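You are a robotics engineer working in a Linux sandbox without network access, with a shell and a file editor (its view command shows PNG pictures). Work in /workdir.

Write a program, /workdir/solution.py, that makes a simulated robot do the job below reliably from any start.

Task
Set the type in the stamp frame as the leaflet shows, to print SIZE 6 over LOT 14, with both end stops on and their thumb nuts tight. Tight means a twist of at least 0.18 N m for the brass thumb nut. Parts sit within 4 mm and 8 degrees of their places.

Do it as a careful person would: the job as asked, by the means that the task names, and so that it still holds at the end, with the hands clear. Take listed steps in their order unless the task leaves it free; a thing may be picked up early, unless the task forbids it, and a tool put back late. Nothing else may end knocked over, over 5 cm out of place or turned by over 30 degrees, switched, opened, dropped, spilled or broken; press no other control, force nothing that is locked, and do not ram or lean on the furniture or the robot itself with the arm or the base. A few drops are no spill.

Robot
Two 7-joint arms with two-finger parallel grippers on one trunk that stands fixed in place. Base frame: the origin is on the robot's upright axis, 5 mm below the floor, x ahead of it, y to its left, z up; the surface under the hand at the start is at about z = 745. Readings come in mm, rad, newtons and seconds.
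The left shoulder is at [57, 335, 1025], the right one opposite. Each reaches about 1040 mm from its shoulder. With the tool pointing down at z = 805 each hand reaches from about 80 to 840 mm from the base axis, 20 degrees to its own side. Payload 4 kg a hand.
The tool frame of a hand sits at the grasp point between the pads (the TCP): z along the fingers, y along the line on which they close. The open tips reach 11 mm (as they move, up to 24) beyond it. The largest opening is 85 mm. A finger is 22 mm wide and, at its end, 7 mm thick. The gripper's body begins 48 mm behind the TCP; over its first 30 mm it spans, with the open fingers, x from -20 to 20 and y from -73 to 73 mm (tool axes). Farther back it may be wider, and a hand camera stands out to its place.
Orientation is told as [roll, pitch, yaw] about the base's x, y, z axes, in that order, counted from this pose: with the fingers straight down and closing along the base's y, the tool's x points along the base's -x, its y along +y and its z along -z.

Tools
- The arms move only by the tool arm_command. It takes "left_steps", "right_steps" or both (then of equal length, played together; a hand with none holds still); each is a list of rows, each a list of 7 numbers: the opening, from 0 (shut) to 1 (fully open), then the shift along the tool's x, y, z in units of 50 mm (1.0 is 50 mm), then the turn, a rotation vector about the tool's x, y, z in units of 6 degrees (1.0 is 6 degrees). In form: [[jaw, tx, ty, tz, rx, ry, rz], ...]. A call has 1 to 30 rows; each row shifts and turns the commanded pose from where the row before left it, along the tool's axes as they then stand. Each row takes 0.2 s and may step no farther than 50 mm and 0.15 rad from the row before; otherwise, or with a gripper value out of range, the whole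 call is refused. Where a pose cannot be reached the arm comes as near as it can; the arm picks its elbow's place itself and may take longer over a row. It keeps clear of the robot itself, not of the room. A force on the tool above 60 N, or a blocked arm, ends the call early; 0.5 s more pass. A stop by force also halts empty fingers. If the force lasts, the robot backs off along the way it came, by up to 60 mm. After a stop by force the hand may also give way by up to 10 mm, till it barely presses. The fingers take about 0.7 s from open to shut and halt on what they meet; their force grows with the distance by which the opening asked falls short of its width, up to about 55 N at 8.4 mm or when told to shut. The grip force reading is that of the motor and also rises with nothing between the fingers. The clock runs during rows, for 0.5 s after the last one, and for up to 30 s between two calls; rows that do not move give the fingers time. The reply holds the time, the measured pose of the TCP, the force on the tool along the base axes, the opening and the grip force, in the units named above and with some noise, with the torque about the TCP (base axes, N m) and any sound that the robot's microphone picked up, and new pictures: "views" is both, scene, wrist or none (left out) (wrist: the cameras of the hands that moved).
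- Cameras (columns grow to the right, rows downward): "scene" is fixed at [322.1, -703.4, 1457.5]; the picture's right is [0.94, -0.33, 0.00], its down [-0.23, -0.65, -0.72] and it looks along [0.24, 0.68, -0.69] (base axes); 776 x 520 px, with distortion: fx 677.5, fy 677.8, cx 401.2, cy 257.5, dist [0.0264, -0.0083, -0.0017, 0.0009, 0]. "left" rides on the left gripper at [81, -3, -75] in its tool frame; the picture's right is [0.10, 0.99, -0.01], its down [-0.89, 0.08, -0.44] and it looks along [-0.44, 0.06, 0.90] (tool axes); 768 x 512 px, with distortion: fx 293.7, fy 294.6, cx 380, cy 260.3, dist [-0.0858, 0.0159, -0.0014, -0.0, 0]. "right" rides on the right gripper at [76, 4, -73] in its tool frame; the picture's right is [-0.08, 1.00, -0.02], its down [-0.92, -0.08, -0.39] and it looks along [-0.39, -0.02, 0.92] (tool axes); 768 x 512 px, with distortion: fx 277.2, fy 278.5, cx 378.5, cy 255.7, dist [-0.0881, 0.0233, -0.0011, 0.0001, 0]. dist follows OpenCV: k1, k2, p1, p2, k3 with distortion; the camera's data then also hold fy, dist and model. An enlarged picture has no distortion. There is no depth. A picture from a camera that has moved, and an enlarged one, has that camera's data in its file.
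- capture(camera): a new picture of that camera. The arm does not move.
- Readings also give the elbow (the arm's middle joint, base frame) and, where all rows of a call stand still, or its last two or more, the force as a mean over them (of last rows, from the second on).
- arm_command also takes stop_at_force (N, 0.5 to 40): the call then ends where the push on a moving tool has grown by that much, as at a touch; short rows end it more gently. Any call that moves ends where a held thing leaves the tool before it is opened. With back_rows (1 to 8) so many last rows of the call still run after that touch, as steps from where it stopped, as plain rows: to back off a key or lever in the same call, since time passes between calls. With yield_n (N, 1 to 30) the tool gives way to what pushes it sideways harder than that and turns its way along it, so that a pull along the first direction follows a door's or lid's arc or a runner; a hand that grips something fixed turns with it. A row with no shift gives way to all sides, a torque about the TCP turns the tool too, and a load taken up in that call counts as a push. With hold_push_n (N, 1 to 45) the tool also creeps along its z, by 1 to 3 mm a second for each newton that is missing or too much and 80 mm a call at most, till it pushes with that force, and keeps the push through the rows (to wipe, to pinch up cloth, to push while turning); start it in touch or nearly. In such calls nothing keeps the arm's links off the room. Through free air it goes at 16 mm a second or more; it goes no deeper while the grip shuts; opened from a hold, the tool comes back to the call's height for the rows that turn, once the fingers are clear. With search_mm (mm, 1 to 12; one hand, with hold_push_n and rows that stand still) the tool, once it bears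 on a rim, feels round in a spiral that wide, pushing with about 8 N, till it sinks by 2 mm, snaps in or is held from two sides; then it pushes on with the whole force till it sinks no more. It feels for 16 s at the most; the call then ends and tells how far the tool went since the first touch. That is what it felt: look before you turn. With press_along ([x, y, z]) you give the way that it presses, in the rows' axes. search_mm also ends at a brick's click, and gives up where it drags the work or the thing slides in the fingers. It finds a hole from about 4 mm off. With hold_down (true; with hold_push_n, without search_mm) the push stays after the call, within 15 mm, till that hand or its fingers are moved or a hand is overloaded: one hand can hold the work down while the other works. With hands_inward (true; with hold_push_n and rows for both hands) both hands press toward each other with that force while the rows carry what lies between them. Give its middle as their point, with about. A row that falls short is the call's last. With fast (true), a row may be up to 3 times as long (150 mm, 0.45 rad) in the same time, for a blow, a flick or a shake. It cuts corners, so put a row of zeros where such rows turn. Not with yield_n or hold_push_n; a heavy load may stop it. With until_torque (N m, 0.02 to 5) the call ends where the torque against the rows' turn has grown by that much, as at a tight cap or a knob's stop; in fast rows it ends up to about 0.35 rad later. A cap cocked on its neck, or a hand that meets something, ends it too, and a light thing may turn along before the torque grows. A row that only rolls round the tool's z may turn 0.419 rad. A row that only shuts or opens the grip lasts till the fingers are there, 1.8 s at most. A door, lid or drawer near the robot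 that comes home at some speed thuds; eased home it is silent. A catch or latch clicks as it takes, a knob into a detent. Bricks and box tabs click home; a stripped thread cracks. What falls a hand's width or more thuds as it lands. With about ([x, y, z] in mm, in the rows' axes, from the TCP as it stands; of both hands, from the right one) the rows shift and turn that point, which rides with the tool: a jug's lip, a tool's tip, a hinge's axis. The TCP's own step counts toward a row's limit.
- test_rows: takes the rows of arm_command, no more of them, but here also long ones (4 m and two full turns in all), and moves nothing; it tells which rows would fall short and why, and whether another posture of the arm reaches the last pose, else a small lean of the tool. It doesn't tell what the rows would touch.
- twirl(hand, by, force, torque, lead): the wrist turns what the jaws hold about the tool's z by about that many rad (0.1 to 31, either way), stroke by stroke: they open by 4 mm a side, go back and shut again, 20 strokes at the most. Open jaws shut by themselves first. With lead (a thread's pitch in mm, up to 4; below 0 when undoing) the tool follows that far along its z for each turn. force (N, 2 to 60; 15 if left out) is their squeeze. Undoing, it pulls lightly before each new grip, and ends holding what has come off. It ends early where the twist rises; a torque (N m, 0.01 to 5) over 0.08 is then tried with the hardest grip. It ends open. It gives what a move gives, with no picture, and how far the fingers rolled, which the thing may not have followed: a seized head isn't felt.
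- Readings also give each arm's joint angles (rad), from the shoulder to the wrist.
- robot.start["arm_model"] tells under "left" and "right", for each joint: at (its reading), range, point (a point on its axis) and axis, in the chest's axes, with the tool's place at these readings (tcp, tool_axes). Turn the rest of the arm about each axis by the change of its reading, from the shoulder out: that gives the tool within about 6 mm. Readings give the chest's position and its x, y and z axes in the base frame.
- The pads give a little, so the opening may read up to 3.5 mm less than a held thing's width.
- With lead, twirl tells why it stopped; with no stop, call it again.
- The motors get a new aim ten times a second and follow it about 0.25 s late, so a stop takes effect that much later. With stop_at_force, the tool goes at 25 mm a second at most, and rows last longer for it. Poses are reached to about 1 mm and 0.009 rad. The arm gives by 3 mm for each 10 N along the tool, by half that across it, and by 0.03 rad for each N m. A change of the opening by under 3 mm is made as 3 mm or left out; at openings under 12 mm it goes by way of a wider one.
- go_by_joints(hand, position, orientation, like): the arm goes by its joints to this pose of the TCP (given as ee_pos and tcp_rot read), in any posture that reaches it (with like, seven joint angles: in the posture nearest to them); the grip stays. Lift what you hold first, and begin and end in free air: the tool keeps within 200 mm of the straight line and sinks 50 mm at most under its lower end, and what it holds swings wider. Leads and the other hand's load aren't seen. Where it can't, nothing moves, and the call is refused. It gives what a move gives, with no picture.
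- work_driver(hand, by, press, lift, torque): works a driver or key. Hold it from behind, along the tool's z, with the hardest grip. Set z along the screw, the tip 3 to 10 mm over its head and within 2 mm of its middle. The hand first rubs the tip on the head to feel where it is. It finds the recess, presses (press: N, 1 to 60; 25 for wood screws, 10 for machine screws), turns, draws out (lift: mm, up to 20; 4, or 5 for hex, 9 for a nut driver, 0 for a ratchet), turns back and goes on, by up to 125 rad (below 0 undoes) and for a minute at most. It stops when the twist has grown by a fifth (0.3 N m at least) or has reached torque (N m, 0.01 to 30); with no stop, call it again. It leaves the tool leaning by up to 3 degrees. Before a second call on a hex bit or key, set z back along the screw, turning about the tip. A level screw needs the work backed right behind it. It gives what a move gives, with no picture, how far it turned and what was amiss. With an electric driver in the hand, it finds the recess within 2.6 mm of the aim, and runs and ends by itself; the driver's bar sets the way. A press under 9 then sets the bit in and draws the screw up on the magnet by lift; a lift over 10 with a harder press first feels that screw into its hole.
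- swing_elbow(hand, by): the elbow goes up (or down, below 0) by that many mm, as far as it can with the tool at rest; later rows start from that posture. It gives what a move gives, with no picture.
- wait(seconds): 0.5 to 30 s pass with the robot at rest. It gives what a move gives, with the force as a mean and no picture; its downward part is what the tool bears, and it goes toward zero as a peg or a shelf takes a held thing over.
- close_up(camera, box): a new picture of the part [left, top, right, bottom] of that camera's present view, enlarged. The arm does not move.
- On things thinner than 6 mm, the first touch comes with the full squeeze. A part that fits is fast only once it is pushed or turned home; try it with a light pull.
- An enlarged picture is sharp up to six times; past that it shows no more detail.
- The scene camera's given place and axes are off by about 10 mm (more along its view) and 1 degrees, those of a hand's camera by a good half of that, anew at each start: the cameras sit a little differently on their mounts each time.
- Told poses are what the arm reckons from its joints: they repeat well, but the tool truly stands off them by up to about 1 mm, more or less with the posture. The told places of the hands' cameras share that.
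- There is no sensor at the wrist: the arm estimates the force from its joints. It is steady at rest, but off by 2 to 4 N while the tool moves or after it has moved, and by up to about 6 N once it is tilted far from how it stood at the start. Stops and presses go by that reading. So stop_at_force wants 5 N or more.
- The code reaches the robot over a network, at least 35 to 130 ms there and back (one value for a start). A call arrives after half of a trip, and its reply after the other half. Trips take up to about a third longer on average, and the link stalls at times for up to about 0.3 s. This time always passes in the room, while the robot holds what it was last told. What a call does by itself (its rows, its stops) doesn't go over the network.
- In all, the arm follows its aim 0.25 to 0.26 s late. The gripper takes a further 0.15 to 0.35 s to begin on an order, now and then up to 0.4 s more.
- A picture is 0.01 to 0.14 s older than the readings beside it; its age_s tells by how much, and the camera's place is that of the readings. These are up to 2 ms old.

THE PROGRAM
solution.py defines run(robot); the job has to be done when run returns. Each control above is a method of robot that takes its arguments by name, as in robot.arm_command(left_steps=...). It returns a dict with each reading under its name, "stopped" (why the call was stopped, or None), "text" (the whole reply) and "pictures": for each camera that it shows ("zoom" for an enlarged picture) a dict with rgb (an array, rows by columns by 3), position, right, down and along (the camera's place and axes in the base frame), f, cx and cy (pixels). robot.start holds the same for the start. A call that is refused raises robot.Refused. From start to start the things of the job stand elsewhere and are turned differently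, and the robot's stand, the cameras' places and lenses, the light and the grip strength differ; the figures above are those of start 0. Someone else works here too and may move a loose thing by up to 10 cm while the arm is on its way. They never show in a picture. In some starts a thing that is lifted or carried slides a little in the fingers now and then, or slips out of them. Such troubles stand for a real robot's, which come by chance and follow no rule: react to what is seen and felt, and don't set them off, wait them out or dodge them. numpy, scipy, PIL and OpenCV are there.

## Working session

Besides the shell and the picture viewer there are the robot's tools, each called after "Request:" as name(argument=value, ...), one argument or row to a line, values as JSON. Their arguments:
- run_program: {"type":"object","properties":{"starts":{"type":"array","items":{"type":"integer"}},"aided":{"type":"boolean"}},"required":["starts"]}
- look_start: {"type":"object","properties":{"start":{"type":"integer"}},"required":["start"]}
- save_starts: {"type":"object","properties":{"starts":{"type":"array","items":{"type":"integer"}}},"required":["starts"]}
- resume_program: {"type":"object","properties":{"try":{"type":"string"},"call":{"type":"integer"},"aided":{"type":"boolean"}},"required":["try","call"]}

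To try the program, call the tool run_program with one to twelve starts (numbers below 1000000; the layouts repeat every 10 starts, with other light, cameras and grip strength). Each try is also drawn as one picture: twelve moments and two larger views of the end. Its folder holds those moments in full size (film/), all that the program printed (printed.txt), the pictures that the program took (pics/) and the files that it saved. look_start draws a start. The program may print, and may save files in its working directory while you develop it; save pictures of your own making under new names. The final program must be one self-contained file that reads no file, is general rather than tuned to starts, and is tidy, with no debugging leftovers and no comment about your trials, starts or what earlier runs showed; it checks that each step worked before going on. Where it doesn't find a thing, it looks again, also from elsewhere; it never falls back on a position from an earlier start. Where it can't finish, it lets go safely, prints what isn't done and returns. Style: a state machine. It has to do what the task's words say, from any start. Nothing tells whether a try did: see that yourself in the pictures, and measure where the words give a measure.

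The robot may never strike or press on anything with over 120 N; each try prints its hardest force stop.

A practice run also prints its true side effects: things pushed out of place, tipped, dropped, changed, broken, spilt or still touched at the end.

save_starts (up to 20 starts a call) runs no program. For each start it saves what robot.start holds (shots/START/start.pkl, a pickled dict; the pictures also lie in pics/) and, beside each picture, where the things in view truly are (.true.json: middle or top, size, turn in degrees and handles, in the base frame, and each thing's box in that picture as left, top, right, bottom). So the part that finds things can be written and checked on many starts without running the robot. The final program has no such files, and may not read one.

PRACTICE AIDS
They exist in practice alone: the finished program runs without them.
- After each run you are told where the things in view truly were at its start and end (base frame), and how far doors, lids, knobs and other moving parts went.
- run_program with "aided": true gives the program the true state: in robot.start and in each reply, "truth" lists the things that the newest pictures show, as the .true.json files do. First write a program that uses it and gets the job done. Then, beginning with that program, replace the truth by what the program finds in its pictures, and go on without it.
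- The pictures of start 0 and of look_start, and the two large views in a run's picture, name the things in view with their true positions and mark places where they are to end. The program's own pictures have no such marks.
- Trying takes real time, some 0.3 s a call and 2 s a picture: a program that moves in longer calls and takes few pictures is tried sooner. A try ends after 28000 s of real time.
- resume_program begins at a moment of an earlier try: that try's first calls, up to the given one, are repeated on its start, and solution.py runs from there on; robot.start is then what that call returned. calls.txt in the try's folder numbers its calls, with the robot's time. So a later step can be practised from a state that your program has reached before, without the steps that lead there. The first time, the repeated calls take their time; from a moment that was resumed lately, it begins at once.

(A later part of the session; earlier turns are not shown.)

```bash
cd /workdir && cat dev/e_fit.py dev/d_shape.py
```

```text
# ---------------------------------------------------------------- fitting shapes to pictures

def hidden(points, eye, solids, margin):
    """Which points lie behind one of the boxes, grown by the margin, seen from the eye."""
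    blocked = np.zeros(len(points), bool)
    for T, half in solids:
        start = (points - T[:3, 3]) @ T[:3, :3]
        way = (eye - points) @ T[:3, :3] + 1e-9
        core = half + margin
        enter, leave = (-np.sign(way) * core - start) / way, (np.sign(way) * core - start) / way
        blocked |= np.maximum(enter.max(1), 0) < np.minimum(leave.min(1), 1)
    return blocked


def edge_equations(shape, T, view, reach, solids):
    """Rows for least squares: derivatives (shift, turn, stretch), misses, strengths, weights."""
    local, tangents, _, weights = shape.seen_from(apply(inverse(T), view.eye))
    points = apply(T, local)
    own = shape.solids(T) if len(shape.boxes) > 1 else []
    keep = view.shows(points) & ~hidden(points, view.eye, [*solids, *own], -1.0)
    if keep.sum() < 8:
        return np.zeros((0, 12))
    local, points = local[keep], points[keep]
    found, normals, strengths = find_edges(view, points, tangents[keep] @ T[:3, :3].T, reach)
    pixels = view.project(points)
    slopes = ((view.project(points[:, None] + 0.1 * T[:3, :3].T) - pixels[:, None]) * normals[:, None]).sum(2) / 0.1
    return np.c_[slopes, np.cross(local, slopes) / 100, slopes * local / 100,
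                 ((pixels - found) * normals).sum(1), strengths, weights[keep]]


FREE = np.eye(9)[:6]
LEVEL = np.eye(9)[[0, 1, 2, 5]]
UNTIED = np.zeros((0, 9))


def solve_edges(rows, basis, tolerance, ties=UNTIED, moved=np.zeros(9)):
    """Robust least-squares step within the span of `basis`; `ties` pull back what has moved."""
    slopes, misses, springs = rows[:, :9] @ basis.T, rows[:, 9], basis @ ties.T
    step = np.zeros(len(basis))
    stiffness = np.diag(basis ** 2 @ np.repeat([0.2, 0.005, 0.005], 3)) + springs @ springs.T
    for width in np.geomspace(3 * tolerance, tolerance, 6):
        weighted = slopes.T * rows[:, 10] * rows[:, 11] / (1 + ((misses + slopes @ step) / width) ** 2) ** 2
        step = -np.linalg.solve(weighted @ slopes + stiffness, weighted @ misses + springs @ ties @ moved)
    return step @ basis


def sliding(T, shifts, axis):
    """Basis for a thing at T that shifts along the given directions and turns about one axis."""
    basis = np.zeros((len(shifts) + 1, 9))
    basis[:-1, :3], basis[-1, 3:6] = np.array(shifts) @ T[:3, :3], axis @ T[:3, :3]
    return basis


def fit(shape, T, views, reaches=(3, 2, 1.5, 1, 1), basis=FREE, solids=(), ties=UNTIED):
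    """Draw a shape onto the edges in the views; gives its pose and the share of edges met."""
    share, moved = 0.0, np.zeros(9)
    for reach in reaches:
        rows = np.concatenate([edge_equations(shape, T, view, reach, solids) for view in views])
        if len(rows) < 12:
            return T, 0.0
        step = solve_edges(rows, basis, 0.5 * reach, ties, moved)
        T, moved = T @ nudge(step), moved + step
        misses = rows[:, 9] + rows[:, :9] @ step
        met = rows[:, 10] / (1 + (misses / 0.7) ** 2)
        share = min(np.average(met, weights=rows[:, 11] * (0.15 + rows[:, axis] ** 2)) for axis in (0, 1))
    return T, share


def stretch(shape, T, views, axes, solids=()):
    """By what fraction the thing is larger than its shape along each of the given axis groups."""
    basis = np.r_[LEVEL, np.c_[np.zeros((len(axes), 6)), axes]]
    rows = np.concatenate([edge_equations(shape, T, view, 1.5, solids) for view in views])
    return solve_edges(rows, basis, 0.5)[6:] / 100


def levelled(T):
    """The nearest pose in which a thing lies flat on one of its faces."""
    axis = T[:3, abs(T[2, :3]).argmax()]
    return pose(T[:3, 3], turn(swing(axis * np.sign(axis[2]), Z)) @ T[:3, :3])


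def fit_resting(shape, T, views, solids=()):
    """Fit a thing that lies flat, unless a tilted pose suits the views clearly better."""
    tilted, tilted_share = fit(shape, T, views, (3, 2.5, 2, 1.5, 1.5, 1), FREE, solids)
    flat = levelled(tilted)
    flat, flat_share = fit(shape, flat, views, (2, 1.5, 1), sliding(flat, (X, Y, Z), Z), solids)
    if tilted_share > flat_share + 0.03 and gap(flat, tilted)[1] > 0.08:
        return tilted, tilted_share
    return flat, flat_share


def soft_step(value, edge, width):
    return 0.5 + 0.5 * np.tanh((value - edge) / width)


def colour_match(material, tone):
    """How well a face's colour suits a material, from 0 to 1."""
    redness, blueness = tone[0] - tone[1], tone[2] - tone[1]
    red = soft_step(redness + 0.4 * blueness, 0.28, 0.08)
    if material == "red":
        return red
    glare = soft_step(tone[1], 5.45, 0.06)
    if material == "black":
        return (1 - glare) * soft_step(abs(redness) + abs(blueness), 0.3, -0.1)
    if material == "wood":
        return max(glare, (1 - red) * soft_step(redness - blueness, 0.03, 0.08) * soft_step(blueness, -0.55, 0.15))
    return max(glare, (1 - red) * soft_step(blueness, -0.2, -0.12))


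def likeness(shape, T, views, solids=()):
    """How well the colours and the dark marks in the views suit the shape, from 0 to 1."""
    points, normals, dark = apply(T, shape.skin[:, :3]), shape.skin[:, 3:6], shape.skin[:, 6] > 0
    faces = np.round(normals) @ (1, 3, 9)
    colours, blanks, characters = [(0, 1e-3)], [(1, 1e-3)], [(0.85, 10)]
    for view in views:
        frontal = (unit(view.eye - points) @ T[:3, :3] * normals).sum(1)
        shown = (frontal > 0.3) & view.shows(points) & ~hidden(points, view.eye, solids, 1.0)
        if (shown & dark).any():
            sights = unit(points - view.eye) * np.linalg.norm(T[:3, 3] - view.eye)
            shown &= dark | (KDTree(sights[shown & dark]).query(sights)[0] > 1.7)
        tones = sample(view.tone, view.project(points))
        for face in np.unique(faces[shown]):
            on = shown & (faces == face)
            if (on & ~dark).sum() < 6:
                continue
            weight, plain = frontal[on].sum(), tones[on & ~dark]
            colours.append((colour_match(shape.material, np.percentile(plain, 65, axis=0)), weight))
            if shape.name in TYPE and (on & dark).sum() >= 6:
                characters.append((np.corrcoef(tones[on, 1] + 1e-4 * dark[on], ~dark[on])[0, 1], weight))
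            else:
                stains = soft_step(np.percentile(plain[:, 1], 80) - plain[:, 1], 0.45, 0.15)
                blanks.append((1 - stains.mean() * (2 if shape.name in TYPE else 0.7), weight))
    return np.prod([max(np.average(values, weights=weights), 0)
                    for values, weights in (zip(*scores) for scores in (colours, blanks, characters))])


def true_way_round(shape, T, zoom):
    """Tell from an enlarged view which sides of a stop are the longer ones, or where a nut's hub is."""
    if shape.name == STOP:
        longer = stretch(shape, fit(shape, T, [zoom], (1.5, 1), LEVEL)[0], [zoom], [(1, -1, 0)])[0]
        LOG('  way',round(longer,3))
        return T @ pose(rotation=turn(np.pi / 2 * Z)) if longer > 0.0125 and abs(T[2, 2]) > 0.7 else T
    ways = [T, T @ pose(HUB_HEIGHT * shape.scale * Z, HALF_TURNS[2])]
    shares = [fit(shape, way, [zoom], (2, 1, 0.6), sliding(way, (X, Y, Z), Z))[1]
              + 0.05 * (apply(inverse(way), zoom.eye)[2] < 0) for way in ways]
    LOG('  way',np.round(shares,2),round(T[2,2],1))
    return ways[np.argmax(shares)]


def fit_held(shape, expected, closing, view):
    """Where a held thing sits, and how well the view shows it there.

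    One view tells little of its distance, so it is taken to stay where it was,
    or to slide straight down, unless its edges clearly show otherwise.
    """
    level, options = unit(np.cross(closing, Z)), []
    for angle, aside, slide in itertools.product((0, 0.25, -0.25, 0.5, -0.5, 0.9, -0.9), (0, 6, -6), (0, 7)):
        T = pose(expected[:3, 3] - slide * Z + aside * level, turn(angle * closing) @ expected[:3, :3])
        ties = sliding(T, (level, Z), closing) * [[1.6], [0.1], [0.3]]
        T, share = fit(shape, T, [view], (4, 3, 2, 1.5, 1, 0.7), ties=ties)
        if angle or aside or gap(T, expected)[1] > 0.05:
            T, share = fit(shape, T, [view], (1.5, 1, 0.7), ties=0.4 * ties)
        score = share * min(2 * likeness(shape, T, [view]), 1)
        if score > min(0.64 + 0.03 * gap(T, expected)[0], 0.8) and not (angle or aside):
            return T, score
        options.append((T, score - np.dot(gap(T, expected), (0.004, 0.12)) - 0.05 * bool(angle or aside)))
    return max(options, key=lambda option: option[1])


# ---------------------------------------------------------------- shapes (mm, at scale 1)

def arc(cx, cy, rx, ry, start=0, end=360):
    t = np.radians(np.linspace(start, end, 21))
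    return np.c_[cx + rx * np.cos(t), cy + ry * np.sin(t)]


TYPE_LENGTH, TYPE_HEIGHT, RELIEF, STROKE_RADIUS, CAP = 32.0, 21.5, 2.5, 1.85, 11.15
# Width of each block and the strokes of its mirrored character.
TYPE = {
    "S": (20.0, [arc(0, CAP / 2, 6.15, CAP / 2, 153, -90), arc(0, -CAP / 2, 6.15, CAP / 2, 90, 333)]),
    "I": (11.0, [[(0, CAP), (0, -CAP)]]),
    "Z": (21.5, [[(6.85, CAP), (-6.85, CAP), (6.85, -CAP), (-6.85, -CAP)]]),
    "E": (18.4, [[(-5.45, CAP), (5.45, CAP), (5.45, -CAP), (-5.45, -CAP)], [(5.45, 0), (-3.3, 0)]]),
    "6": (23.1, [arc(0, -4.45, 7.63, 6.68), arc(-3.65, -4.45, 11.28, 15.6, 0, 90)]),
    "L": (17.0, [[(4.65, CAP), (4.65, -CAP), (-4.65, -CAP)]]),
    "O": (26.1, [arc(0, 0, 9.2, CAP)]),
    "T": (22.2, [[(-7.2, CAP), (7.2, CAP)], [(0, CAP), (0, -CAP)]]),
    "1": (14.5, [[(-2.8, -CAP), (-2.8, CAP), (2.8, 5.2)]]),
    "4": (24.5, [[(-4.2, -CAP), (-4.2, CAP), (8.4, -4.5), (-8.4, -4.5)]]),
}
SPACERS = {"wide spacer": 24.0, "narrow spacer": 13.7}
SPACER_HEIGHT = 20.0
STOP, STOP_SIZE, STOP_HOLE = "end stop", (31.2, 32.0, 20.0), 3.7
NUT, NUT_RADIUS, NUT_HEIGHT, NUT_HOLE, NUT_CHAMFER = "thumb nut", 12.15, 12.0, 4.0, 0.8
HUB_RADIUS, HUB_HEIGHT = 7.2, 3.0
# The frame's x runs from the studs to the end wall, its y away from the label.
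FRAME_HALF = (88.0, 60.0)
FLOOR, RAIL_TOP, CHAMFER, END_WALL = 15.0, 23.9, 1.2, 76.0
CHANNEL_Y, CHANNEL_HALF = 31.0, 16.4
STUD_X, STUD_RADIUS, STUD_TOP = -60.0, 3.0, 49.0
# Each channel's type from the end wall on, in the order of the leaflet's steps.
LINES = [(CHANNEL_Y, ["S", "I", "Z", "E", "wide spacer", "6"]),
         (-CHANNEL_Y, ["L", "O", "T", "narrow spacer", "1", "4"])]

HALF_TURNS = [np.eye(3)] + [turn(np.pi * axis) for axis in (Z, X, Y)]


def ring(count):
    angles = np.arange(count) * 2 * np.pi / count
    return np.c_[np.cos(angles), np.sin(angles), 0 * angles]


def spaced(a, b, pitch):
    """Points about `pitch` apart along a line, clear of its ends."""
    count = max(2, round(np.linalg.norm(np.subtract(b, a)) / pitch))
    return np.linspace(a, b, 2 * count + 1)[1::2]


def from_strokes(points, strokes):
    """Vectors to the points from the nearest place on the strokes."""
    a = np.concatenate([np.array(s, float)[:-1] for s in strokes])
    along = np.concatenate([np.diff(s, axis=0) for s in strokes])
    offsets = points[:, None, :2] - a
    offsets -= np.clip((offsets * along).sum(2) / (along ** 2).sum(1), 0, 1)[..., None] * along
    nearest = offsets[np.arange(len(points)), np.linalg.norm(offsets, axis=2).argmin(1)]
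    return np.c_[nearest, np.zeros(len(points))]


class Shape:
    """What a thing looks like: edge points, skin points and the boxes that it fills.

    An edge lies between two faces and is rounded by `radius`. It counts in full as an
    outline, by `crease` where both faces show, and only while `facing` faces the camera.
    """

    def __init__(self, name, material, half, symmetries, scale):
        self.name, self.material, self.symmetries, self.scale = name, material, symmetries, scale
        self.half = np.multiply(half, scale)
        self.edges, self.skin, self.boxes = np.zeros((0, 17)), np.zeros((0, 7)), []

    def add_edges(self, points, first, second, radius=0.0, crease=0.5, facing=(0, 0, 0)):
        columns = np.broadcast_arrays(points * self.scale, unit(np.cross(first, second)), first, second, facing)
        extra = np.tile([radius * self.scale, crease], (len(points), 1))
        self.edges = np.r_[self.edges, np.hstack([*columns, extra])]

    def add_skin(self, points, normals, dark=False):
        rows = np.c_[points * self.scale, normals + 0 * points, dark + np.zeros(len(points))]
        self.skin = np.r_[self.skin, rows]

    def add_box(self, low, high):
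        low, high = np.multiply(low, self.scale), np.multiply(high, self.scale)
        self.boxes.append(((low + high) / 2, abs(high - low) / 2))

    def add_cuboid(self, half, radius, marking=None):
        """`marking` gives the distance of a face's points from its dark marks (negative inside)."""
        for a, b, c in ((X, Y, Z), (Y, Z, X), (Z, X, Y)):
            for first, second in itertools.product((b, -b), (c, -c)):
                middle, length = (first + second) * (half - radius), a * (half - 1)
                self.add_edges(spaced(middle - length, middle + length, 4.0), first, second, radius)
            for normal in (a, -a):
                pitch = 2.0 if marking and a is Z else 4.0
                rows, columns = (spaced(-d * (half - 0.5), d * (half - 0.5), pitch) for d in (b, c))
                points = (rows[:, None] + columns + normal * half).reshape(-1, 3)
                clear = marking(points, normal) if marking and a is Z else np.ones(len(points))
                keep = abs(clear) > 0.5
                self.add_skin(points[keep], normal, clear[keep] < 0)

    def seen_from(self, eye):
        """Edge points, tangents, outward directions and weights for an eye in the shape's axes."""
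        points, tangents, first, second, facing = np.split(self.edges[:, :15], 5, axis=1)
        radius, crease = self.edges[:, 15:].T
        sight = unit(eye - points)
        shows_first, shows_second = (sight * first).sum(1) > 0, (sight * second).sum(1) > 0
        both = shows_first & shows_second
        outward = unit(np.cross(tangents, sight))
        outward *= np.sign((outward * (first + second)).sum(1))[:, None]
        weights = np.where(both, crease, shows_first | shows_second)
        weights *= (sight * facing).sum(1) >= 0.15 * facing.any(1)
        points = points + radius[:, None] * np.where(both[:, None], unit(first + second), outward)
        outward *= (~both & ~facing.any(1))[:, None]
        keep = weights > 0
        return points[keep], tangents[keep], outward[keep], weights[keep]

    def solids(self, T):
        return [(T @ pose(centre), half) for centre, half in self.boxes]

    def angle_between(self, first, second):
        """The angle between two rotations, as far as the shape's looks tell them apart."""
        if self.name == NUT:
            return np.arccos(np.clip(first[:, 2] @ second[:, 2], -1, 1))
        return np.arccos(np.clip((max(np.sum(first @ S * second) for S in self.symmetries) - 1) / 2, -1, 1))

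    def extent(self, direction):
        """How far the shape reaches from its origin in a direction given in its own axes."""
        if self.name == NUT:
            return self.half[0] * np.hypot(*direction[:2]) + self.half[2] * abs(direction[2])
        return max(centre @ direction + half @ abs(direction) for centre, half in self.boxes)

    def bottom(self, T):
        return T[2, 3] - self.extent(-T[2, :3])

    def surface(self):
        return np.concatenate([box_surface(centre - half, centre + half, 5.0) for centre, half in self.boxes])


def type_shape(name, scale):
    width, strokes = TYPE[name]
    half = np.array([width, TYPE_LENGTH, TYPE_HEIGHT]) / 2
    shape = Shape(name, "wood", half, HALF_TURNS[:2 if name in "SIZO" else 1], scale)

    def marking(points, normal):
        return np.linalg.norm(from_strokes(points, strokes), axis=1) - STROKE_RADIUS * normal[2]

    shape.add_cuboid(half, 0.8, marking)
    shape.skin[shape.skin[:, 6] > 0, 2] += 0.8 * RELIEF * scale
    grid = np.mgrid[-14:14:0.5, -16:16:0.5, 0:1].reshape(3, -1).T
    away = from_strokes(grid, strokes)
    near = abs(np.linalg.norm(away, axis=1) - STROKE_RADIUS - 0.9) < 0.3
    outward = unit(away[near])
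    outline = grid[near] - away[near] + STROKE_RADIUS * outward + half * Z
    thinned = np.unique(np.round(outline / 2.5), axis=0, return_index=True)[1]
    shape.add_edges(outline[thinned], outward[thinned], -Z, crease=0, facing=Z)
    shape.add_edges(outline[thinned] + RELIEF * Z, outward[thinned], Z, crease=0, facing=Z)
    shape.add_box(-half, half + RELIEF * Z)
    return shape


def spacer_shape(name, scale):
    half = np.array([SPACERS[name], TYPE_LENGTH, SPACER_HEIGHT]) / 2
    shape = Shape(name, "red", half, HALF_TURNS, scale)
    shape.add_cuboid(half, 0.8)
    shape.add_box(-half, half)
    return shape


def stop_shape(scale):
    half = np.array(STOP_SIZE) / 2
    shape = Shape(STOP, "black", half, HALF_TURNS, scale)
    shape.add_cuboid(half, 0.4, lambda points, normal: np.hypot(*points.T[:2]) - STOP_HOLE)
    for normal in (Z, -Z):
        shape.add_edges(ring(16) * STOP_HOLE + normal * half, -ring(16), normal, crease=1, facing=normal)
    shape.add_box(-half, half)
    return shape


def nut_shape(scale):
    """A twelve-sided head, taken as round, with a hub under it."""
    half = np.array([NUT_RADIUS, NUT_RADIUS, NUT_HEIGHT / 2])
    shape = Shape(NUT, "brass", half, [turn(yaw * Z) for yaw in np.radians(range(0, 360, 30))], scale)
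    top, shoulder, rim = half * Z, (HUB_HEIGHT - half) * Z, ring(28)
    for normal, face in ((Z, top), (-Z, shoulder)):
        slant = unit(rim + normal)
        shape.add_edges(rim * (NUT_RADIUS - NUT_CHAMFER) + face, slant, normal, crease=1)
        shape.add_edges(rim * NUT_RADIUS + face - NUT_CHAMFER * normal, rim, slant, crease=0)
        shape.add_edges(ring(12) * NUT_HOLE + normal * half, -ring(12), normal, crease=1, facing=normal)
        shape.add_skin(ring(6) * 1.5 + normal * half, normal, dark=True)
        shape.add_skin(ring(20) * 5.3 + normal * half, normal)
        shape.add_skin(ring(20) * 9.5 + face, normal)
    shape.add_edges(ring(16) * (HUB_RADIUS - NUT_CHAMFER) + NUT_CHAMFER * Z - top, ring(16), -Z, NUT_CHAMFER, 1, -Z)
    for level in (-0.1, 0.6):
        shape.add_skin(ring(20) * NUT_RADIUS + level * top, ring(20))
    shape.add_box(-half, half)
    return shape


@functools.lru_cache
def frame_shape(scale):
    length, width = FRAME_HALF
    shape = Shape("frame", "steel", (length, width, RAIL_TOP), HALF_TURNS[:1], scale)

    def line(a, b, first, second, pitch=6.0, **options):
        shape.add_edges(spaced(a, b, pitch), first, second, **{"crease": 1, **options})

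    for side in (1, -1):
        middle = side * CHANNEL_Y
        for y, normal in ((middle + CHANNEL_HALF, -Y), (middle - CHANNEL_HALF, Y), (side * width, side * Y)):
            ends, slant = np.array([(-length, y, RAIL_TOP), (END_WALL, y, RAIL_TOP)]), unit(normal + Z)
            line(*(ends - CHAMFER * normal), Z, slant)
            line(*(ends - CHAMFER * Z), normal, slant, 12.0, facing=unit(2 * normal + Z))
            if abs(y) < width:
                line(*(ends - (RAIL_TOP - FLOOR) * Z), Z, normal, 12.0, facing=normal)
        across = np.array([(0, middle - 15, 0), (0, middle + 15, 0)])
        line(*(across + (END_WALL, 0, FLOOR)), Z, -X, 4.0, facing=-X)
        line(*(across + (0.5 - length, 0, FLOOR - 0.5)), Z, -X, 4.0, radius=0.5)
        line(*(across + (END_WALL + 0.6, 0, RAIL_TOP - 0.6)), Z, -X, 4.0, radius=0.6)
        stud = np.array([STUD_X, middle, 0.0])
        for first, second in zip(ring(4), np.roll(ring(4), 1, 0)):
            line(stud + (FLOOR + 2) * Z, stud + (STUD_TOP - 2) * Z, first, second, 3.0,
                 radius=STUD_RADIUS, crease=0)
        shape.add_edges(stud + ring(8) * 1.9 + STUD_TOP * Z, ring(8), Z, crease=1)
        shape.add_box(stud - STUD_RADIUS * (X + Y), stud + (STUD_RADIUS, STUD_RADIUS, STUD_TOP))
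        shape.add_box((-length, middle + side * CHANNEL_HALF, 0), (length, side * width, RAIL_TOP))
    line((length - 0.6, -width, RAIL_TOP - 0.6), (length - 0.6, width, RAIL_TOP - 0.6), Z, X, 4.0, radius=0.6)
    line((-length, -13, RAIL_TOP), (-length, 13, RAIL_TOP), Z, -X, 4.0)
    shape.add_box((-length, CHANNEL_HALF - CHANNEL_Y, 0), (length, CHANNEL_Y - CHANNEL_HALF, RAIL_TOP))
    shape.add_box((END_WALL, -width, 0), (length, width, RAIL_TOP))
    shape.add_box((-length, -width, 0), (length, width, FLOOR))
    return shape


# ---------------------------------------------------------------- the hand's own shape

def tip_depth(opening):
    """How far the fingertips reach beyond the TCP."""
    return np.sqrt(57.5 ** 2 - (opening / 2 - 5.5) ** 2) - 33.0


def finger_pieces(opening):
    """Corner points, in the tool's axes, of convex pieces that cover the palm and fingers."""
    y, z = opening / 2, tip_depth(opening)
    pieces = [corners((-11, y, z - 38), (11, y + 7.5, z)),
              corners((-7.5, y + 7, z - 40), (7.5, y + 13.5, z - 6.5)),
              np.r_[corners((-14, y + 1, z - 52), (14, y + 33, z - 37)),
                    corners((-20, y - 8, z - 66), (20, y + 30, z - 56)),
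                    corners((-20, 6, -80), (20, 73, -75))]]
    return [corners((-20, -25, -80), (20, 25, -48)), *pieces, *(piece * (1, -1, 1) for piece in pieces)]


@functools.lru_cache
def hand_boxes(width, opening):
    """Boxes round the hand's half at y > 0 as it shuts from the opening to the width, and their margins."""
    y, z = opening / 2, tip_depth(width)
    boxes = np.array([(-11, width / 2, z - 38, 11, y + 7.5, z, 0),
                      (-7.5, y, z - 40, 7.5, y + 13.5, z - 6.5, 0),
                      (-18, y - 8, z - 66, 18, y + 33, z - 37, 2),
                      (-20, -70, -80, 20, 70, -42, 4),
                      (-42, -45, -340, 42, 45, -76, 6),
                      (-56, -18, -126, 0, 18, -85, 6),
                      (0, -24, -120, 108, 24, -72, 6),
                      (0, -45, -176, 83, 45, -138, 6)])
    outline = np.array([corners(box[:3], box[3:6]) for box in boxes])
    return boxes[:, None, :3], boxes[:, None, 3:6], boxes[:, 6], np.hstack([outline, outline * (1, -1, 1)])


def height_over(table, tool, width, opening):
    """The room between the hand and the table."""
    _, _, margins, outline = hand_boxes(width, opening)
    return (apply(tool, outline)[..., 2].min(1) - table - 1 - 2 * margins).min()


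def clearances(points, tool, width, opening):
    """The room between the hand and each of the points that are near it."""
    low, high, margins, _ = hand_boxes(width, opening)
    local = (points - tool[:3, 3]) @ tool[:3, :3]
    local[:, 1] = abs(local[:, 1])
    local = local[(local[:, 1] < 95) & (local[:, 2] < 45) & (abs(local[:, 0]) < np.where(local[:, 2] < -45, 135, 42))]
    return (np.maximum(low - local, local - high).max(2) - margins[:, None]).min(0)
```

```bash
cd /workdir && cat dev/h_find.py dev/i_scene.py dev/j_plan.py
```

```text
def nearest_views(views, point, count):
    """The closest views that show the whole of a small thing at the point."""
    showing = [view for view in views if view.shows(point + 16 * ring(6)).sum() >= 5]
    distances = [np.linalg.norm(view.eye - point) for view in showing]
    return [showing[i] for rank, i in enumerate(np.argsort(distances)[:count])
            if rank < 3 or distances[i] < 1.5 * min(distances)]


def find_frame(views, scales):
    """The frame's pose, the share of its edges that the views show, and its scale."""
    low, high = np.add(TABLE_RANGE, RAIL_TOP)
    relief = Relief(views, (*ROOM_LOW, low), (*ROOM_HIGH, high), (2.5, 2.5, 3.0), 0.04)
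    options = [(frame_shape(scale), turn(yaw * Z)) for yaw in np.radians(range(0, 180, 3)) for scale in scales]
    found = [(np.eye(4), 0.0, 1.0)]
    for (_, shape, guess), *_ in relief.search(options, 8)[:1]:
        near = nearest_views(views, guess[:3, 3], 6)
        for flip, shift in itertools.product(HALF_TURNS[:2], (-11, -5, 0, 5, 11) if near else ()):
            T, scale = refine_frame(guess @ pose(shift * X, flip), shape.scale, near, len(scales) > 1)
            found.append((*fit(frame_shape(scale), T, near, (1.5,), LEVEL), scale))
    return max(found, key=lambda option: option[1])


def refine_frame(T, scale, views, rescale):
    for reaches in ((5, 3), (2,), (1.5,)):
        T, _ = fit(frame_shape(scale), T, views, reaches, LEVEL)
        if rescale:
            scale *= 1 + stretch(frame_shape(scale), T, views, [(1, 1, 1)])[0]
    return T, scale


def rotations(shape, tilts):
    """The ways in which a shape can look when tilted so and then turned about the vertical."""
    found = []
    for tilt, yaw in itertools.product(tilts, np.radians(range(0, 360, 10))):
        rotation = turn(yaw * Z) @ turn(tilt)
        if not any(shape.angle_between(rotation, other) < 0.1 for other in found):
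            found.append(rotation)
    return found


UPRIGHT = [0 * X]
TOPPLED = [angle * axis for axis in (X, Y) for angle in (0.4, -0.4, np.pi / 2, -np.pi / 2, np.pi)]


def merit(shape, T, share, views, solids=()):
    return min(share / 0.5, 1 + share / 10) * likeness(shape, T, views, solids)


def best_face(shape, T, views, solids):
    """Of all the faces on which a toppled block may lie, the pose that suits the views best."""
    options = []
    for rotation in Rotation.create_group("O").as_matrix():
        guess = T @ pose(rotation=rotation)
        guess[2, 3] += (abs(T[2, :3]) - abs(guess[2, :3])) @ shape.half
        guess, share = fit(shape, guess, views, (3, 2, 1.5, 1), sliding(guess, (X, Y, Z), Z), solids)
        options.append((share * likeness(shape, guess, views, solids), guess))
    return max(options, key=lambda option: option[0])[1]


def find_things(relief, views, shapes, plausible, solids):
    """Poses for the shapes, or None where there is none."""
    pool, found = [], [None] * len(shapes)

    def free(shape, T):
        return all(gap(T, other)[0] > 11 for other in found if other is not None) and plausible(shape, T)

    for tilts, tries, enough in ((UPRIGHT, 2, 0.78), (TOPPLED, 8, 0.55)):
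        missing = dict.fromkeys(shape for shape, T in zip(shapes, found) if T is None)
        options = [(shape, rotation) for shape in missing for rotation in rotations(shape, tilts)]
        rankings = relief.search(options, 60) if options else []
        rankings = (ranking for ranking in rankings if any(free(shape, T) for _, shape, T in ranking[:3]))
        for ranking in itertools.islice(rankings, len(missing) + 6):
            tried = []
            for _, shape, T in ranking:
                if len(tried) < tries and not any(shape is other and shape.angle_between(T[:3, :3], rotation) < 0.5
                                                  for other, rotation in tried):
                    tried.append((shape, T[:3, :3]))
                    near = nearest_views(views, T[:3, 3], 6)
                    if len(near) >= 2:
                        T, share = fit_resting(shape, T, near, solids)
                        pool.append((merit(shape, T, share, near, solids), shape, T, near))
        for score, shape, T, near in sorted(pool, key=lambda option: -option[0]):
            wanted = [i for i, other in enumerate(shapes) if other is shape and found[i] is None]
            if score > enough and wanted and free(shape, T):
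                found[wanted[0]] = best_face(shape, T, near, solids) if shape.name in TYPE and T[2, 2] < 0.7 else T
    LOG('pool',[(p[1].name[:4],round(p[0],2),p[2][:3,3].round().astype(int),round(p[2][2,2],1)) for p in sorted(pool,key=lambda p:-p[0])[:len(shapes)+4]],[T is not None for T in found])
    return found


# ---------------------------------------------------------------- what lies where

@dataclass(eq=False)
class Part:
    """A thing to be set: `seat` is its place in the frame's axes, `pose` where it was last seen."""
    shape: Shape
    seat: np.ndarray
    pose: np.ndarray = None
    lost: bool = True
    way_known: bool = False
    seated: bool = False
    tight: bool = False
    tries: int = 0

    @property
    def done(self):
        return self.seated and (self.tight or self.shape.name != NUT)


def parts_in_order(scale):
    parts = []
    for y, names in LINES:
        x = END_WALL * scale
        for name in names:
            shape = (type_shape if name in TYPE else spacer_shape)(name, scale)
            parts.append(Part(shape, pose((x - shape.half[0], y * scale, FLOOR * scale + shape.half[2]))))
            x -= 2 * shape.half[0]
    for shape, base in ((stop_shape(scale), FLOOR), (nut_shape(scale), FLOOR + STOP_SIZE[2])):
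        parts += [Part(shape, pose(np.multiply((STUD_X, y, base), scale) + shape.half * Z)) for y, _ in LINES]
    return parts


def leaflet_points(features, views, table):
    """Points round the leaflet's stand, from the features seen on its sloping face."""
    high = features[features[:, 2] > table + 45]
    if len(high) < 15:
        return np.zeros((0, 3))
    trios = high[np.random.default_rng(0).integers(len(high), size=(200, 3))]
    normals = unit(np.cross(trios[:, 1] - trios[:, 0], trios[:, 2] - trios[:, 0]) + 1e-6)
    near = abs(normals @ high.T - (normals * trios[:, 0]).sum(1)[:, None]) < 4
    face = high[near[near.sum(1).argmax()]]
    normal = np.linalg.svd(face - face.mean(0), full_matrices=False)[2][2]
    normal *= -np.sign(normal[0])
    across = unit(np.cross(Z, normal))
    up = np.cross(normal, across)
    T = pose(face.mean(0) + up * (table - face[:, 2].mean()) / max(up[2], 0.3), np.c_[across, up, normal])
    band = apply(T, np.mgrid[-400:400:2, 15:90:5, 0:1][..., 0].T)
    steps = np.zeros(400)
    for view in views:
        if (view.eye - T[:3, 3]) @ normal > 50:
            slope = ndimage.gaussian_filter1d(sample(view.tone[..., 0], view.project(band)), 1.5, 1, 1)
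            steps += (np.clip(slope, -0.1, 0.1) * ndimage.minimum_filter1d(view.shows(band), 9, 1)).sum(0)
    first, last = max(((i, j) for i in range(400) for j in range(i + 185, min(i + 235, 400))),
                      key=lambda sides: steps[sides[0]] - steps[sides[1]])
    points = apply(T, box_surface((2 * first - 402, 0, -120), (2 * last - 398, 300, 1), 9.0))
    return points[(points[:, 2] > table) & (points[:, 2] < table + 290)]


class Scene:
    """The frame, the parts and everything else that stands on the table."""

    def __init__(self, frame_pose, scale):
        self.frame, self.frame_pose, self.scale = frame_shape(scale), frame_pose, scale
        self.parts = parts_in_order(scale)
        self.leaflet, self.clutter, self.visited = np.zeros((0, 3)), np.zeros((0, 3)), np.zeros((0, 2))
        self.empty_places = []

    @property
    def table(self):
        return self.frame_pose[2, 3]

    def things(self, without=None):
        return [(self.frame, self.frame_pose)] + [(part.shape, part.pose) for part in self.parts
                                                  if part is not without and not part.lost]

    def solids(self, point, without=None):
        """The boxes near a point that may hide something there."""
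        return [solid for shape, T in self.things(without) for solid in shape.solids(T)
                if np.linalg.norm(T[:3, 3] - point) < 60 + shape.half[0]]

    def obstacles(self, without=None):
        points = np.concatenate([self.leaflet] + [apply(T, shape.surface) for shape, T in self.things(without)])
        return points[points[:, 2] > self.table + 4]

    def put_frame(self, T):
        for part in self.parts:
            if part.seated:
                part.pose = T @ inverse(self.frame_pose) @ part.pose
        self.frame_pose = T

    def refit_frame(self, views, held=()):
        """Follow the frame to where the views show it; tells whether it is there."""
        solids = [*held, *(solid for part in self.parts if part.seated for solid in part.shape.solids(part.pose))]
        T, share = fit(self.frame, self.frame_pose, views, (4, 2.5, 1.5, 1, 1), LEVEL, solids)
        LOG('  frame',round(share,2),T[:3,3].round(1),(T[:3,3]-self.frame_pose[:3,3]).round(1),round(gap(T,self.frame_pose)[1],3))
        if share > 0.45:
            self.put_frame(T)
        return share > 0.45

    def refit(self, part, views):
        """Follow a loose part to where the views show it; tells whether it is there."""
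        solids = self.solids(part.pose[:3, 3], part)
        T, share = fit(part.shape, part.pose, views, (4, 2.5, 1.5, 1, 1), sliding(part.pose, (X, Y), Z), solids)
        score = merit(part.shape, T, share, views, solids)
        LOG('  refit',part.shape.name,round(share,2),round(score,2),T[:3,3].round(1),(T[:3,3]-part.pose[:3,3]).round(1),round(gap(T,part.pose)[1],3))
        part.lost = share < 0.45 or score < 0.55
        if not part.lost:
            part.pose = pose(T[:3, 3], part.pose[:3, :3]) if part.shape.name == NUT else T
        return not part.lost

    def plausible(self, shape, T):
        """Whether a thing can lie so: inside nothing, and on the table, a board or another thing."""
        def depth(points):
            return max(((half - abs(apply(inverse(S) @ T, points))).min(1).max() for S, half in solids), default=-99)

        solids, height = self.solids(T[:3, 3]), shape.bottom(T) - self.table
        return (height > -4 and depth(0.4 * shape.surface) < 1 and (height < 14 or depth(shape.surface) > -4)
                and all(np.linalg.norm(T[:3, 3] - place) > 8 for place in self.empty_places))

    def find_parts(self, views, low, high):
        """Find anew the loose parts that were lost or last seen in the given area; gives its relief."""
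        relief = Relief(views, (*np.maximum(low, ROOM_LOW), self.table), (*high, self.table + 80), (1.5, 1.5, 2.5))
        sought = [part for part in self.parts if not part.seated and (
            part.lost or ((part.pose[:2, 3] > np.add(low, 110)) & (part.pose[:2, 3] < np.add(high, -110))).all())]
        for part in sought:
            part.lost = True
        solids = [solid for shape, T in self.things() for solid in shape.solids(T)]
        found = find_things(relief, views, [part.shape for part in sought], self.plausible, solids)
        for part, T in zip(sought, found):
            if T is not None:
                part.pose, part.lost, part.way_known = T, False, False
        return relief

    def map_clutter(self, relief):
        """Keep what the survey saw, other than the frame and the parts, as obstacle points."""
        points = relief.points()
        points = points[np.unique(np.round(points / 4), axis=0, return_index=True)[1]]
        points = points[KDTree(points).query(points, 3)[0][:, 2] < 6]
        known = np.concatenate([apply(T, shape.surface)[:, :2] for shape, T in self.things()])
        self.clutter = points[KDTree(known).query(points[:, :2])[0] > 4 + 0.3 * (points[:, 2] - self.table)]
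        self.visited = np.r_[self.visited, known[::20]]

    def in_the_way(self, part):
        """Another part that lies where this one has to go in, the one nearest the open end first."""
        seat, later = self.frame_pose @ part.seat, self.parts[self.parts.index(part) + 1:]
        low, high = -part.shape.half - (16, 12, 0), part.shape.half + (0, 12, 40)
        for other in reversed(later):
            if not other.lost:
                points = apply(inverse(seat) @ other.pose, other.shape.surface)
                if ((points > low) & (points < high)).all(1).any():
                    return other
        return None

    def free_spots(self, part):
        """Bare places on the table where a part can be put down, the roomiest first."""
        taken = np.r_[self.clutter, self.obstacles(part)][:, :2]
        grid = np.mgrid[330:700:15, -420:421:15].reshape(2, -1).T
        grid = grid[KDTree(self.visited).query(grid)[0] < 90]
        room = KDTree(taken).query(grid)[0]
        spots = []
        for i in np.argsort(0.1 * np.linalg.norm(grid - self.frame_pose[:2, 3], axis=1) - np.minimum(room, 85)):
            if room[i] > 50 and all(np.linalg.norm(grid[i] - spot) > 80 for spot in spots):
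                spots.append(grid[i])
        return spots[:8]


# ---------------------------------------------------------------- planning a grasp

HOVER = 105.0      # height of the TCP over the table between two places
JAW_ROOM = 9.0     # how much wider than a part the fingers open
LEANS = np.radians([0, 10, -10, 20, -20, 28, -28, 35, -35, 55, -55])


@dataclass
class Plan:
    """`grasp` is the tool's pose in the part's axes; `goal` is in the frame's axes if `final`."""
    arm: Arm
    grasp: np.ndarray
    width: float
    cost: float = 0.0
    goal: np.ndarray = None
    final: bool = False


def upper_face(rotation):
    """The axis of a thing, in its own axes, that points most nearly up."""
    axis = abs(rotation[2]).argmax()
    return np.sign(rotation[2, axis]) * np.eye(3)[axis]


def quarter_turns(shape, rotation):
    """How many quarter turns a thing is from lying face up."""
    return min(round(1 - (S @ upper_face(rotation))[2]) for S in shape.symmetries)


def grasps(shape, rotation, cants):
    """Ways to hold a thing that lies so: the tool's pose in its axes, the width held and a cost.

    The tool may lean about the line on which it closes, and be canted about the line across that.
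    """
    up = upper_face(rotation)
    top = shape.half @ abs(up)
    pad = np.mgrid[-10:11:2, 0:1, -29:0:2].reshape(3, -1).T
    if shape.name == NUT:
        closings, depths, offsets = [*ring(12), Z, -Z], (1.6 * top,), (0, 3, -3)
    else:
        above_rails = 2 * shape.half[2] - (RAIL_TOP - FLOOR) * shape.scale
        closings, depths, offsets = [X, -X, Y, -Y, Z, -Z], (above_rails - 2.6, 6.5), (0, 2.5, -2.5, 5, -5, 7.5, -7.5)
    for closing, lean, cant in itertools.product([c for c in closings if abs(c @ up) < 0.01], LEANS, cants):
        along = np.cross(up, closing)
        near, far = shape.extent(closing), shape.extent(-closing)
        width = near + far + 12 * abs(cant)
        axes = np.c_[along, closing, -up] @ turn(lean * Y) @ turn(cant * X)
        for depth in (*depths, 1.4 * top) if abs(lean) > 0.4 or cant else depths:
            tip = (top - depth + 11 * abs(np.sin(lean)) + width / 2 * abs(cant)) * up + (near - far) / 2 * closing
            patch = pad @ axes.T
            patch = patch[(patch + tip) @ up < top - width / 2 * abs(cant)] @ along
            for offset in offsets if len(patch) else ():
                area = 4 * np.clip(shape.extent(along) - abs(patch - patch.mean() + offset), 0, 1).sum()
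                if area > 40:
                    position = tip + (offset - patch.mean()) * along - tip_depth(width) * axes[:, 2]
                    yield pose(position, axes), width, 3 * abs(lean) + 12 * abs(cant) + 0.05 * abs(offset) + 150 / area


class Planner:
    """Finds how to get one part to its seat, if need be by way of bare places on the table."""

    def __init__(self, scene, arms, part):
        self.scene, self.arms, self.part = scene, arms, part
        self.obstacles = scene.obstacles(part)
        self.nearby = functools.lru_cache(None)(self.obstacles_near)
        self.chance = np.random.default_rng(part.tries)

    def obstacles_near(self, x, y, radius):
        """The points near a place; higher ones count from farther away, as the hand is wider there."""
        return [points[np.hypot(*(points[:, :2] - (x, y)).T) < radius + (points[:, 2] - self.scene.table - 25).clip(0)]
                for points in (self.obstacles, self.scene.clutter)]

    def cost(self, arm, tool, width, room_wanted):
        """The cost of going down to a tool pose: infinite if it is out of reach or in something."""
        strain = arm.strain(tool)
        if strain < np.inf:
            strain += arm.strain(shifted(tool, (self.scene.table + HOVER - tool[2, 3]) * Z))
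        if strain == np.inf:
            return strain
        hand = tool, width, width + JAW_ROOM
        obstacles, clutter = self.nearby(*np.round(tool[:2, 3], -1), 65 if tool[2, 2] < -0.92 else 200)
        room = height_over(self.scene.table, *hand)
        if room > 0.3:
            room = clearances(obstacles, *hand).min(initial=room)
        if room <= 0.3:
            return np.inf
        return strain + 3 * max(1 - room / room_wanted, 0) ** 2 + 0.3 * (clearances(clutter, *hand) < 0).sum()

    def picks(self, T, cants=(0,)):
        plans = [Plan(arm, grasp, width, cost + self.cost(arm, T @ grasp, width, 4.0))
                 for grasp, width, cost in grasps(self.part.shape, T[:3, :3], cants) for arm in self.arms]
        plans = [plan for plan in plans if plan.cost < np.inf]
        for plan in plans:
            tool = T @ plan.grasp
            plan.cost += (gap(plan.arm.pose, tool)[0] / 1500 + 0.04 * abs(plan.arm.posture(tool)[2] - plan.arm.joints[6])
                          + self.chance.uniform(0, max(self.part.tries - 4, 0)))
        return sorted(plans, key=lambda plan: plan.cost)

    def to_seat(self, picks):
        """The best of the picks with which the part can go straight to its seat."""
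        shape, best = self.part.shape, None
        for pick, S in itertools.product(picks, shape.symmetries):
            if best and pick.cost > best.cost:
                break
            goal = self.part.seat @ pose(rotation=S)
            local = goal @ pick.grasp
            if local[2, 2] < -0.85 and (abs(local[2, 1]) < 0.1 if shape.name == NUT else abs(local[1, 1]) > 0.99):
                tool = self.scene.frame_pose @ local
                rolls = [pick.arm.posture(T)[2] for T in (tool, self.part.pose @ pick.grasp)]
                cost = pick.cost + self.cost(pick.arm, tool, pick.width, 2.5) + 0.05 * np.ptp(rolls)
                if cost < (best.cost if best else np.inf):
                    best = Plan(pick.arm, pick.grasp, pick.width, cost, goal, True)
        return best

    def to_table(self, picks, rotation, turns_left):
        """Ways to put the part on a bare place, at most so many quarter turns from face up, best first."""
        shape, plans, kinds = self.part.shape, [], set()
        for pick, tip in itertools.product(picks, (0, 1, -1)):
            kind = pick.arm, tip, *np.round(pick.grasp[:3, 1:3], 1).flat
            if kind in kinds:
                continue
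            rest = levelled(pose(rotation=rotation @ turn(tip * np.pi / 2 * pick.grasp[:3, 1])))[:3, :3]
            tool = pose(shape.extent(-rest[2]) * Z, rest) @ pick.grasp
            drop = max(1 - height_over(0, tool, pick.width, pick.width + JAW_ROOM), 0)
            if quarter_turns(shape, rest) > turns_left or drop > (7 if shape.name == NUT or not tip else 0):
                continue
            kinds.add(kind)
            lean = np.arccos(min(-tool[2, 2], 1))
            for (rank, spot), yaw in itertools.product(enumerate(self.spots), np.radians(range(0, 360, 30))):
                goal = pose((*spot, self.scene.table + drop + shape.extent(-rest[2])), turn(yaw * Z) @ rest)
                cost = pick.cost + lean + 0.15 * rank + 0.1 * abs(wrap(yaw))
                plans.append(Plan(pick.arm, pick.grasp, pick.width, cost, goal))
        for limit in (0.5, np.inf):
            for plan in sorted(plans, key=lambda plan: plan.cost):
                if self.cost(plan.arm, plan.goal @ plan.grasp, plan.width, 2.0) < limit:
                    yield plan

    def spots(self):
        return self.scene.free_spots(self.part)

    def first_step(self, picks, T, stops):
        """The first move of a way to the seat with so many stops on the table, at the whole way's cost."""
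        if not stops:
            return self.to_seat(picks)
        for plan in itertools.islice(self.to_table(picks, T[:3, :3], stops - 1), 0, 24 // stops, 3):
            onward = self.first_step(self.picks(plan.goal), plan.goal, stops - 1)
            if onward:
                plan.cost += onward.cost
                return plan
        return None

    def plan(self, held=None, aside=False):
        """The next move for the part; with `aside` it only has to get out of the way."""
        T, options = self.part.pose, []
        if not aside:
            picks, turns = [held] if held else self.picks(T), quarter_turns(self.part.shape, T[:3, :3])
            for stops in range(turns, min(turns + 2, 3)):
                options += filter(None, [self.first_step(picks, T, stops)])
                if options and options[0].cost < 5 + 8 * turns:
                    break
        if options:
            return min(options, key=lambda plan: plan.cost)
        return next(self.to_table([held] if held else self.picks(T, (0, 0.25, -0.25)), T[:3, :3], 2), None)
```

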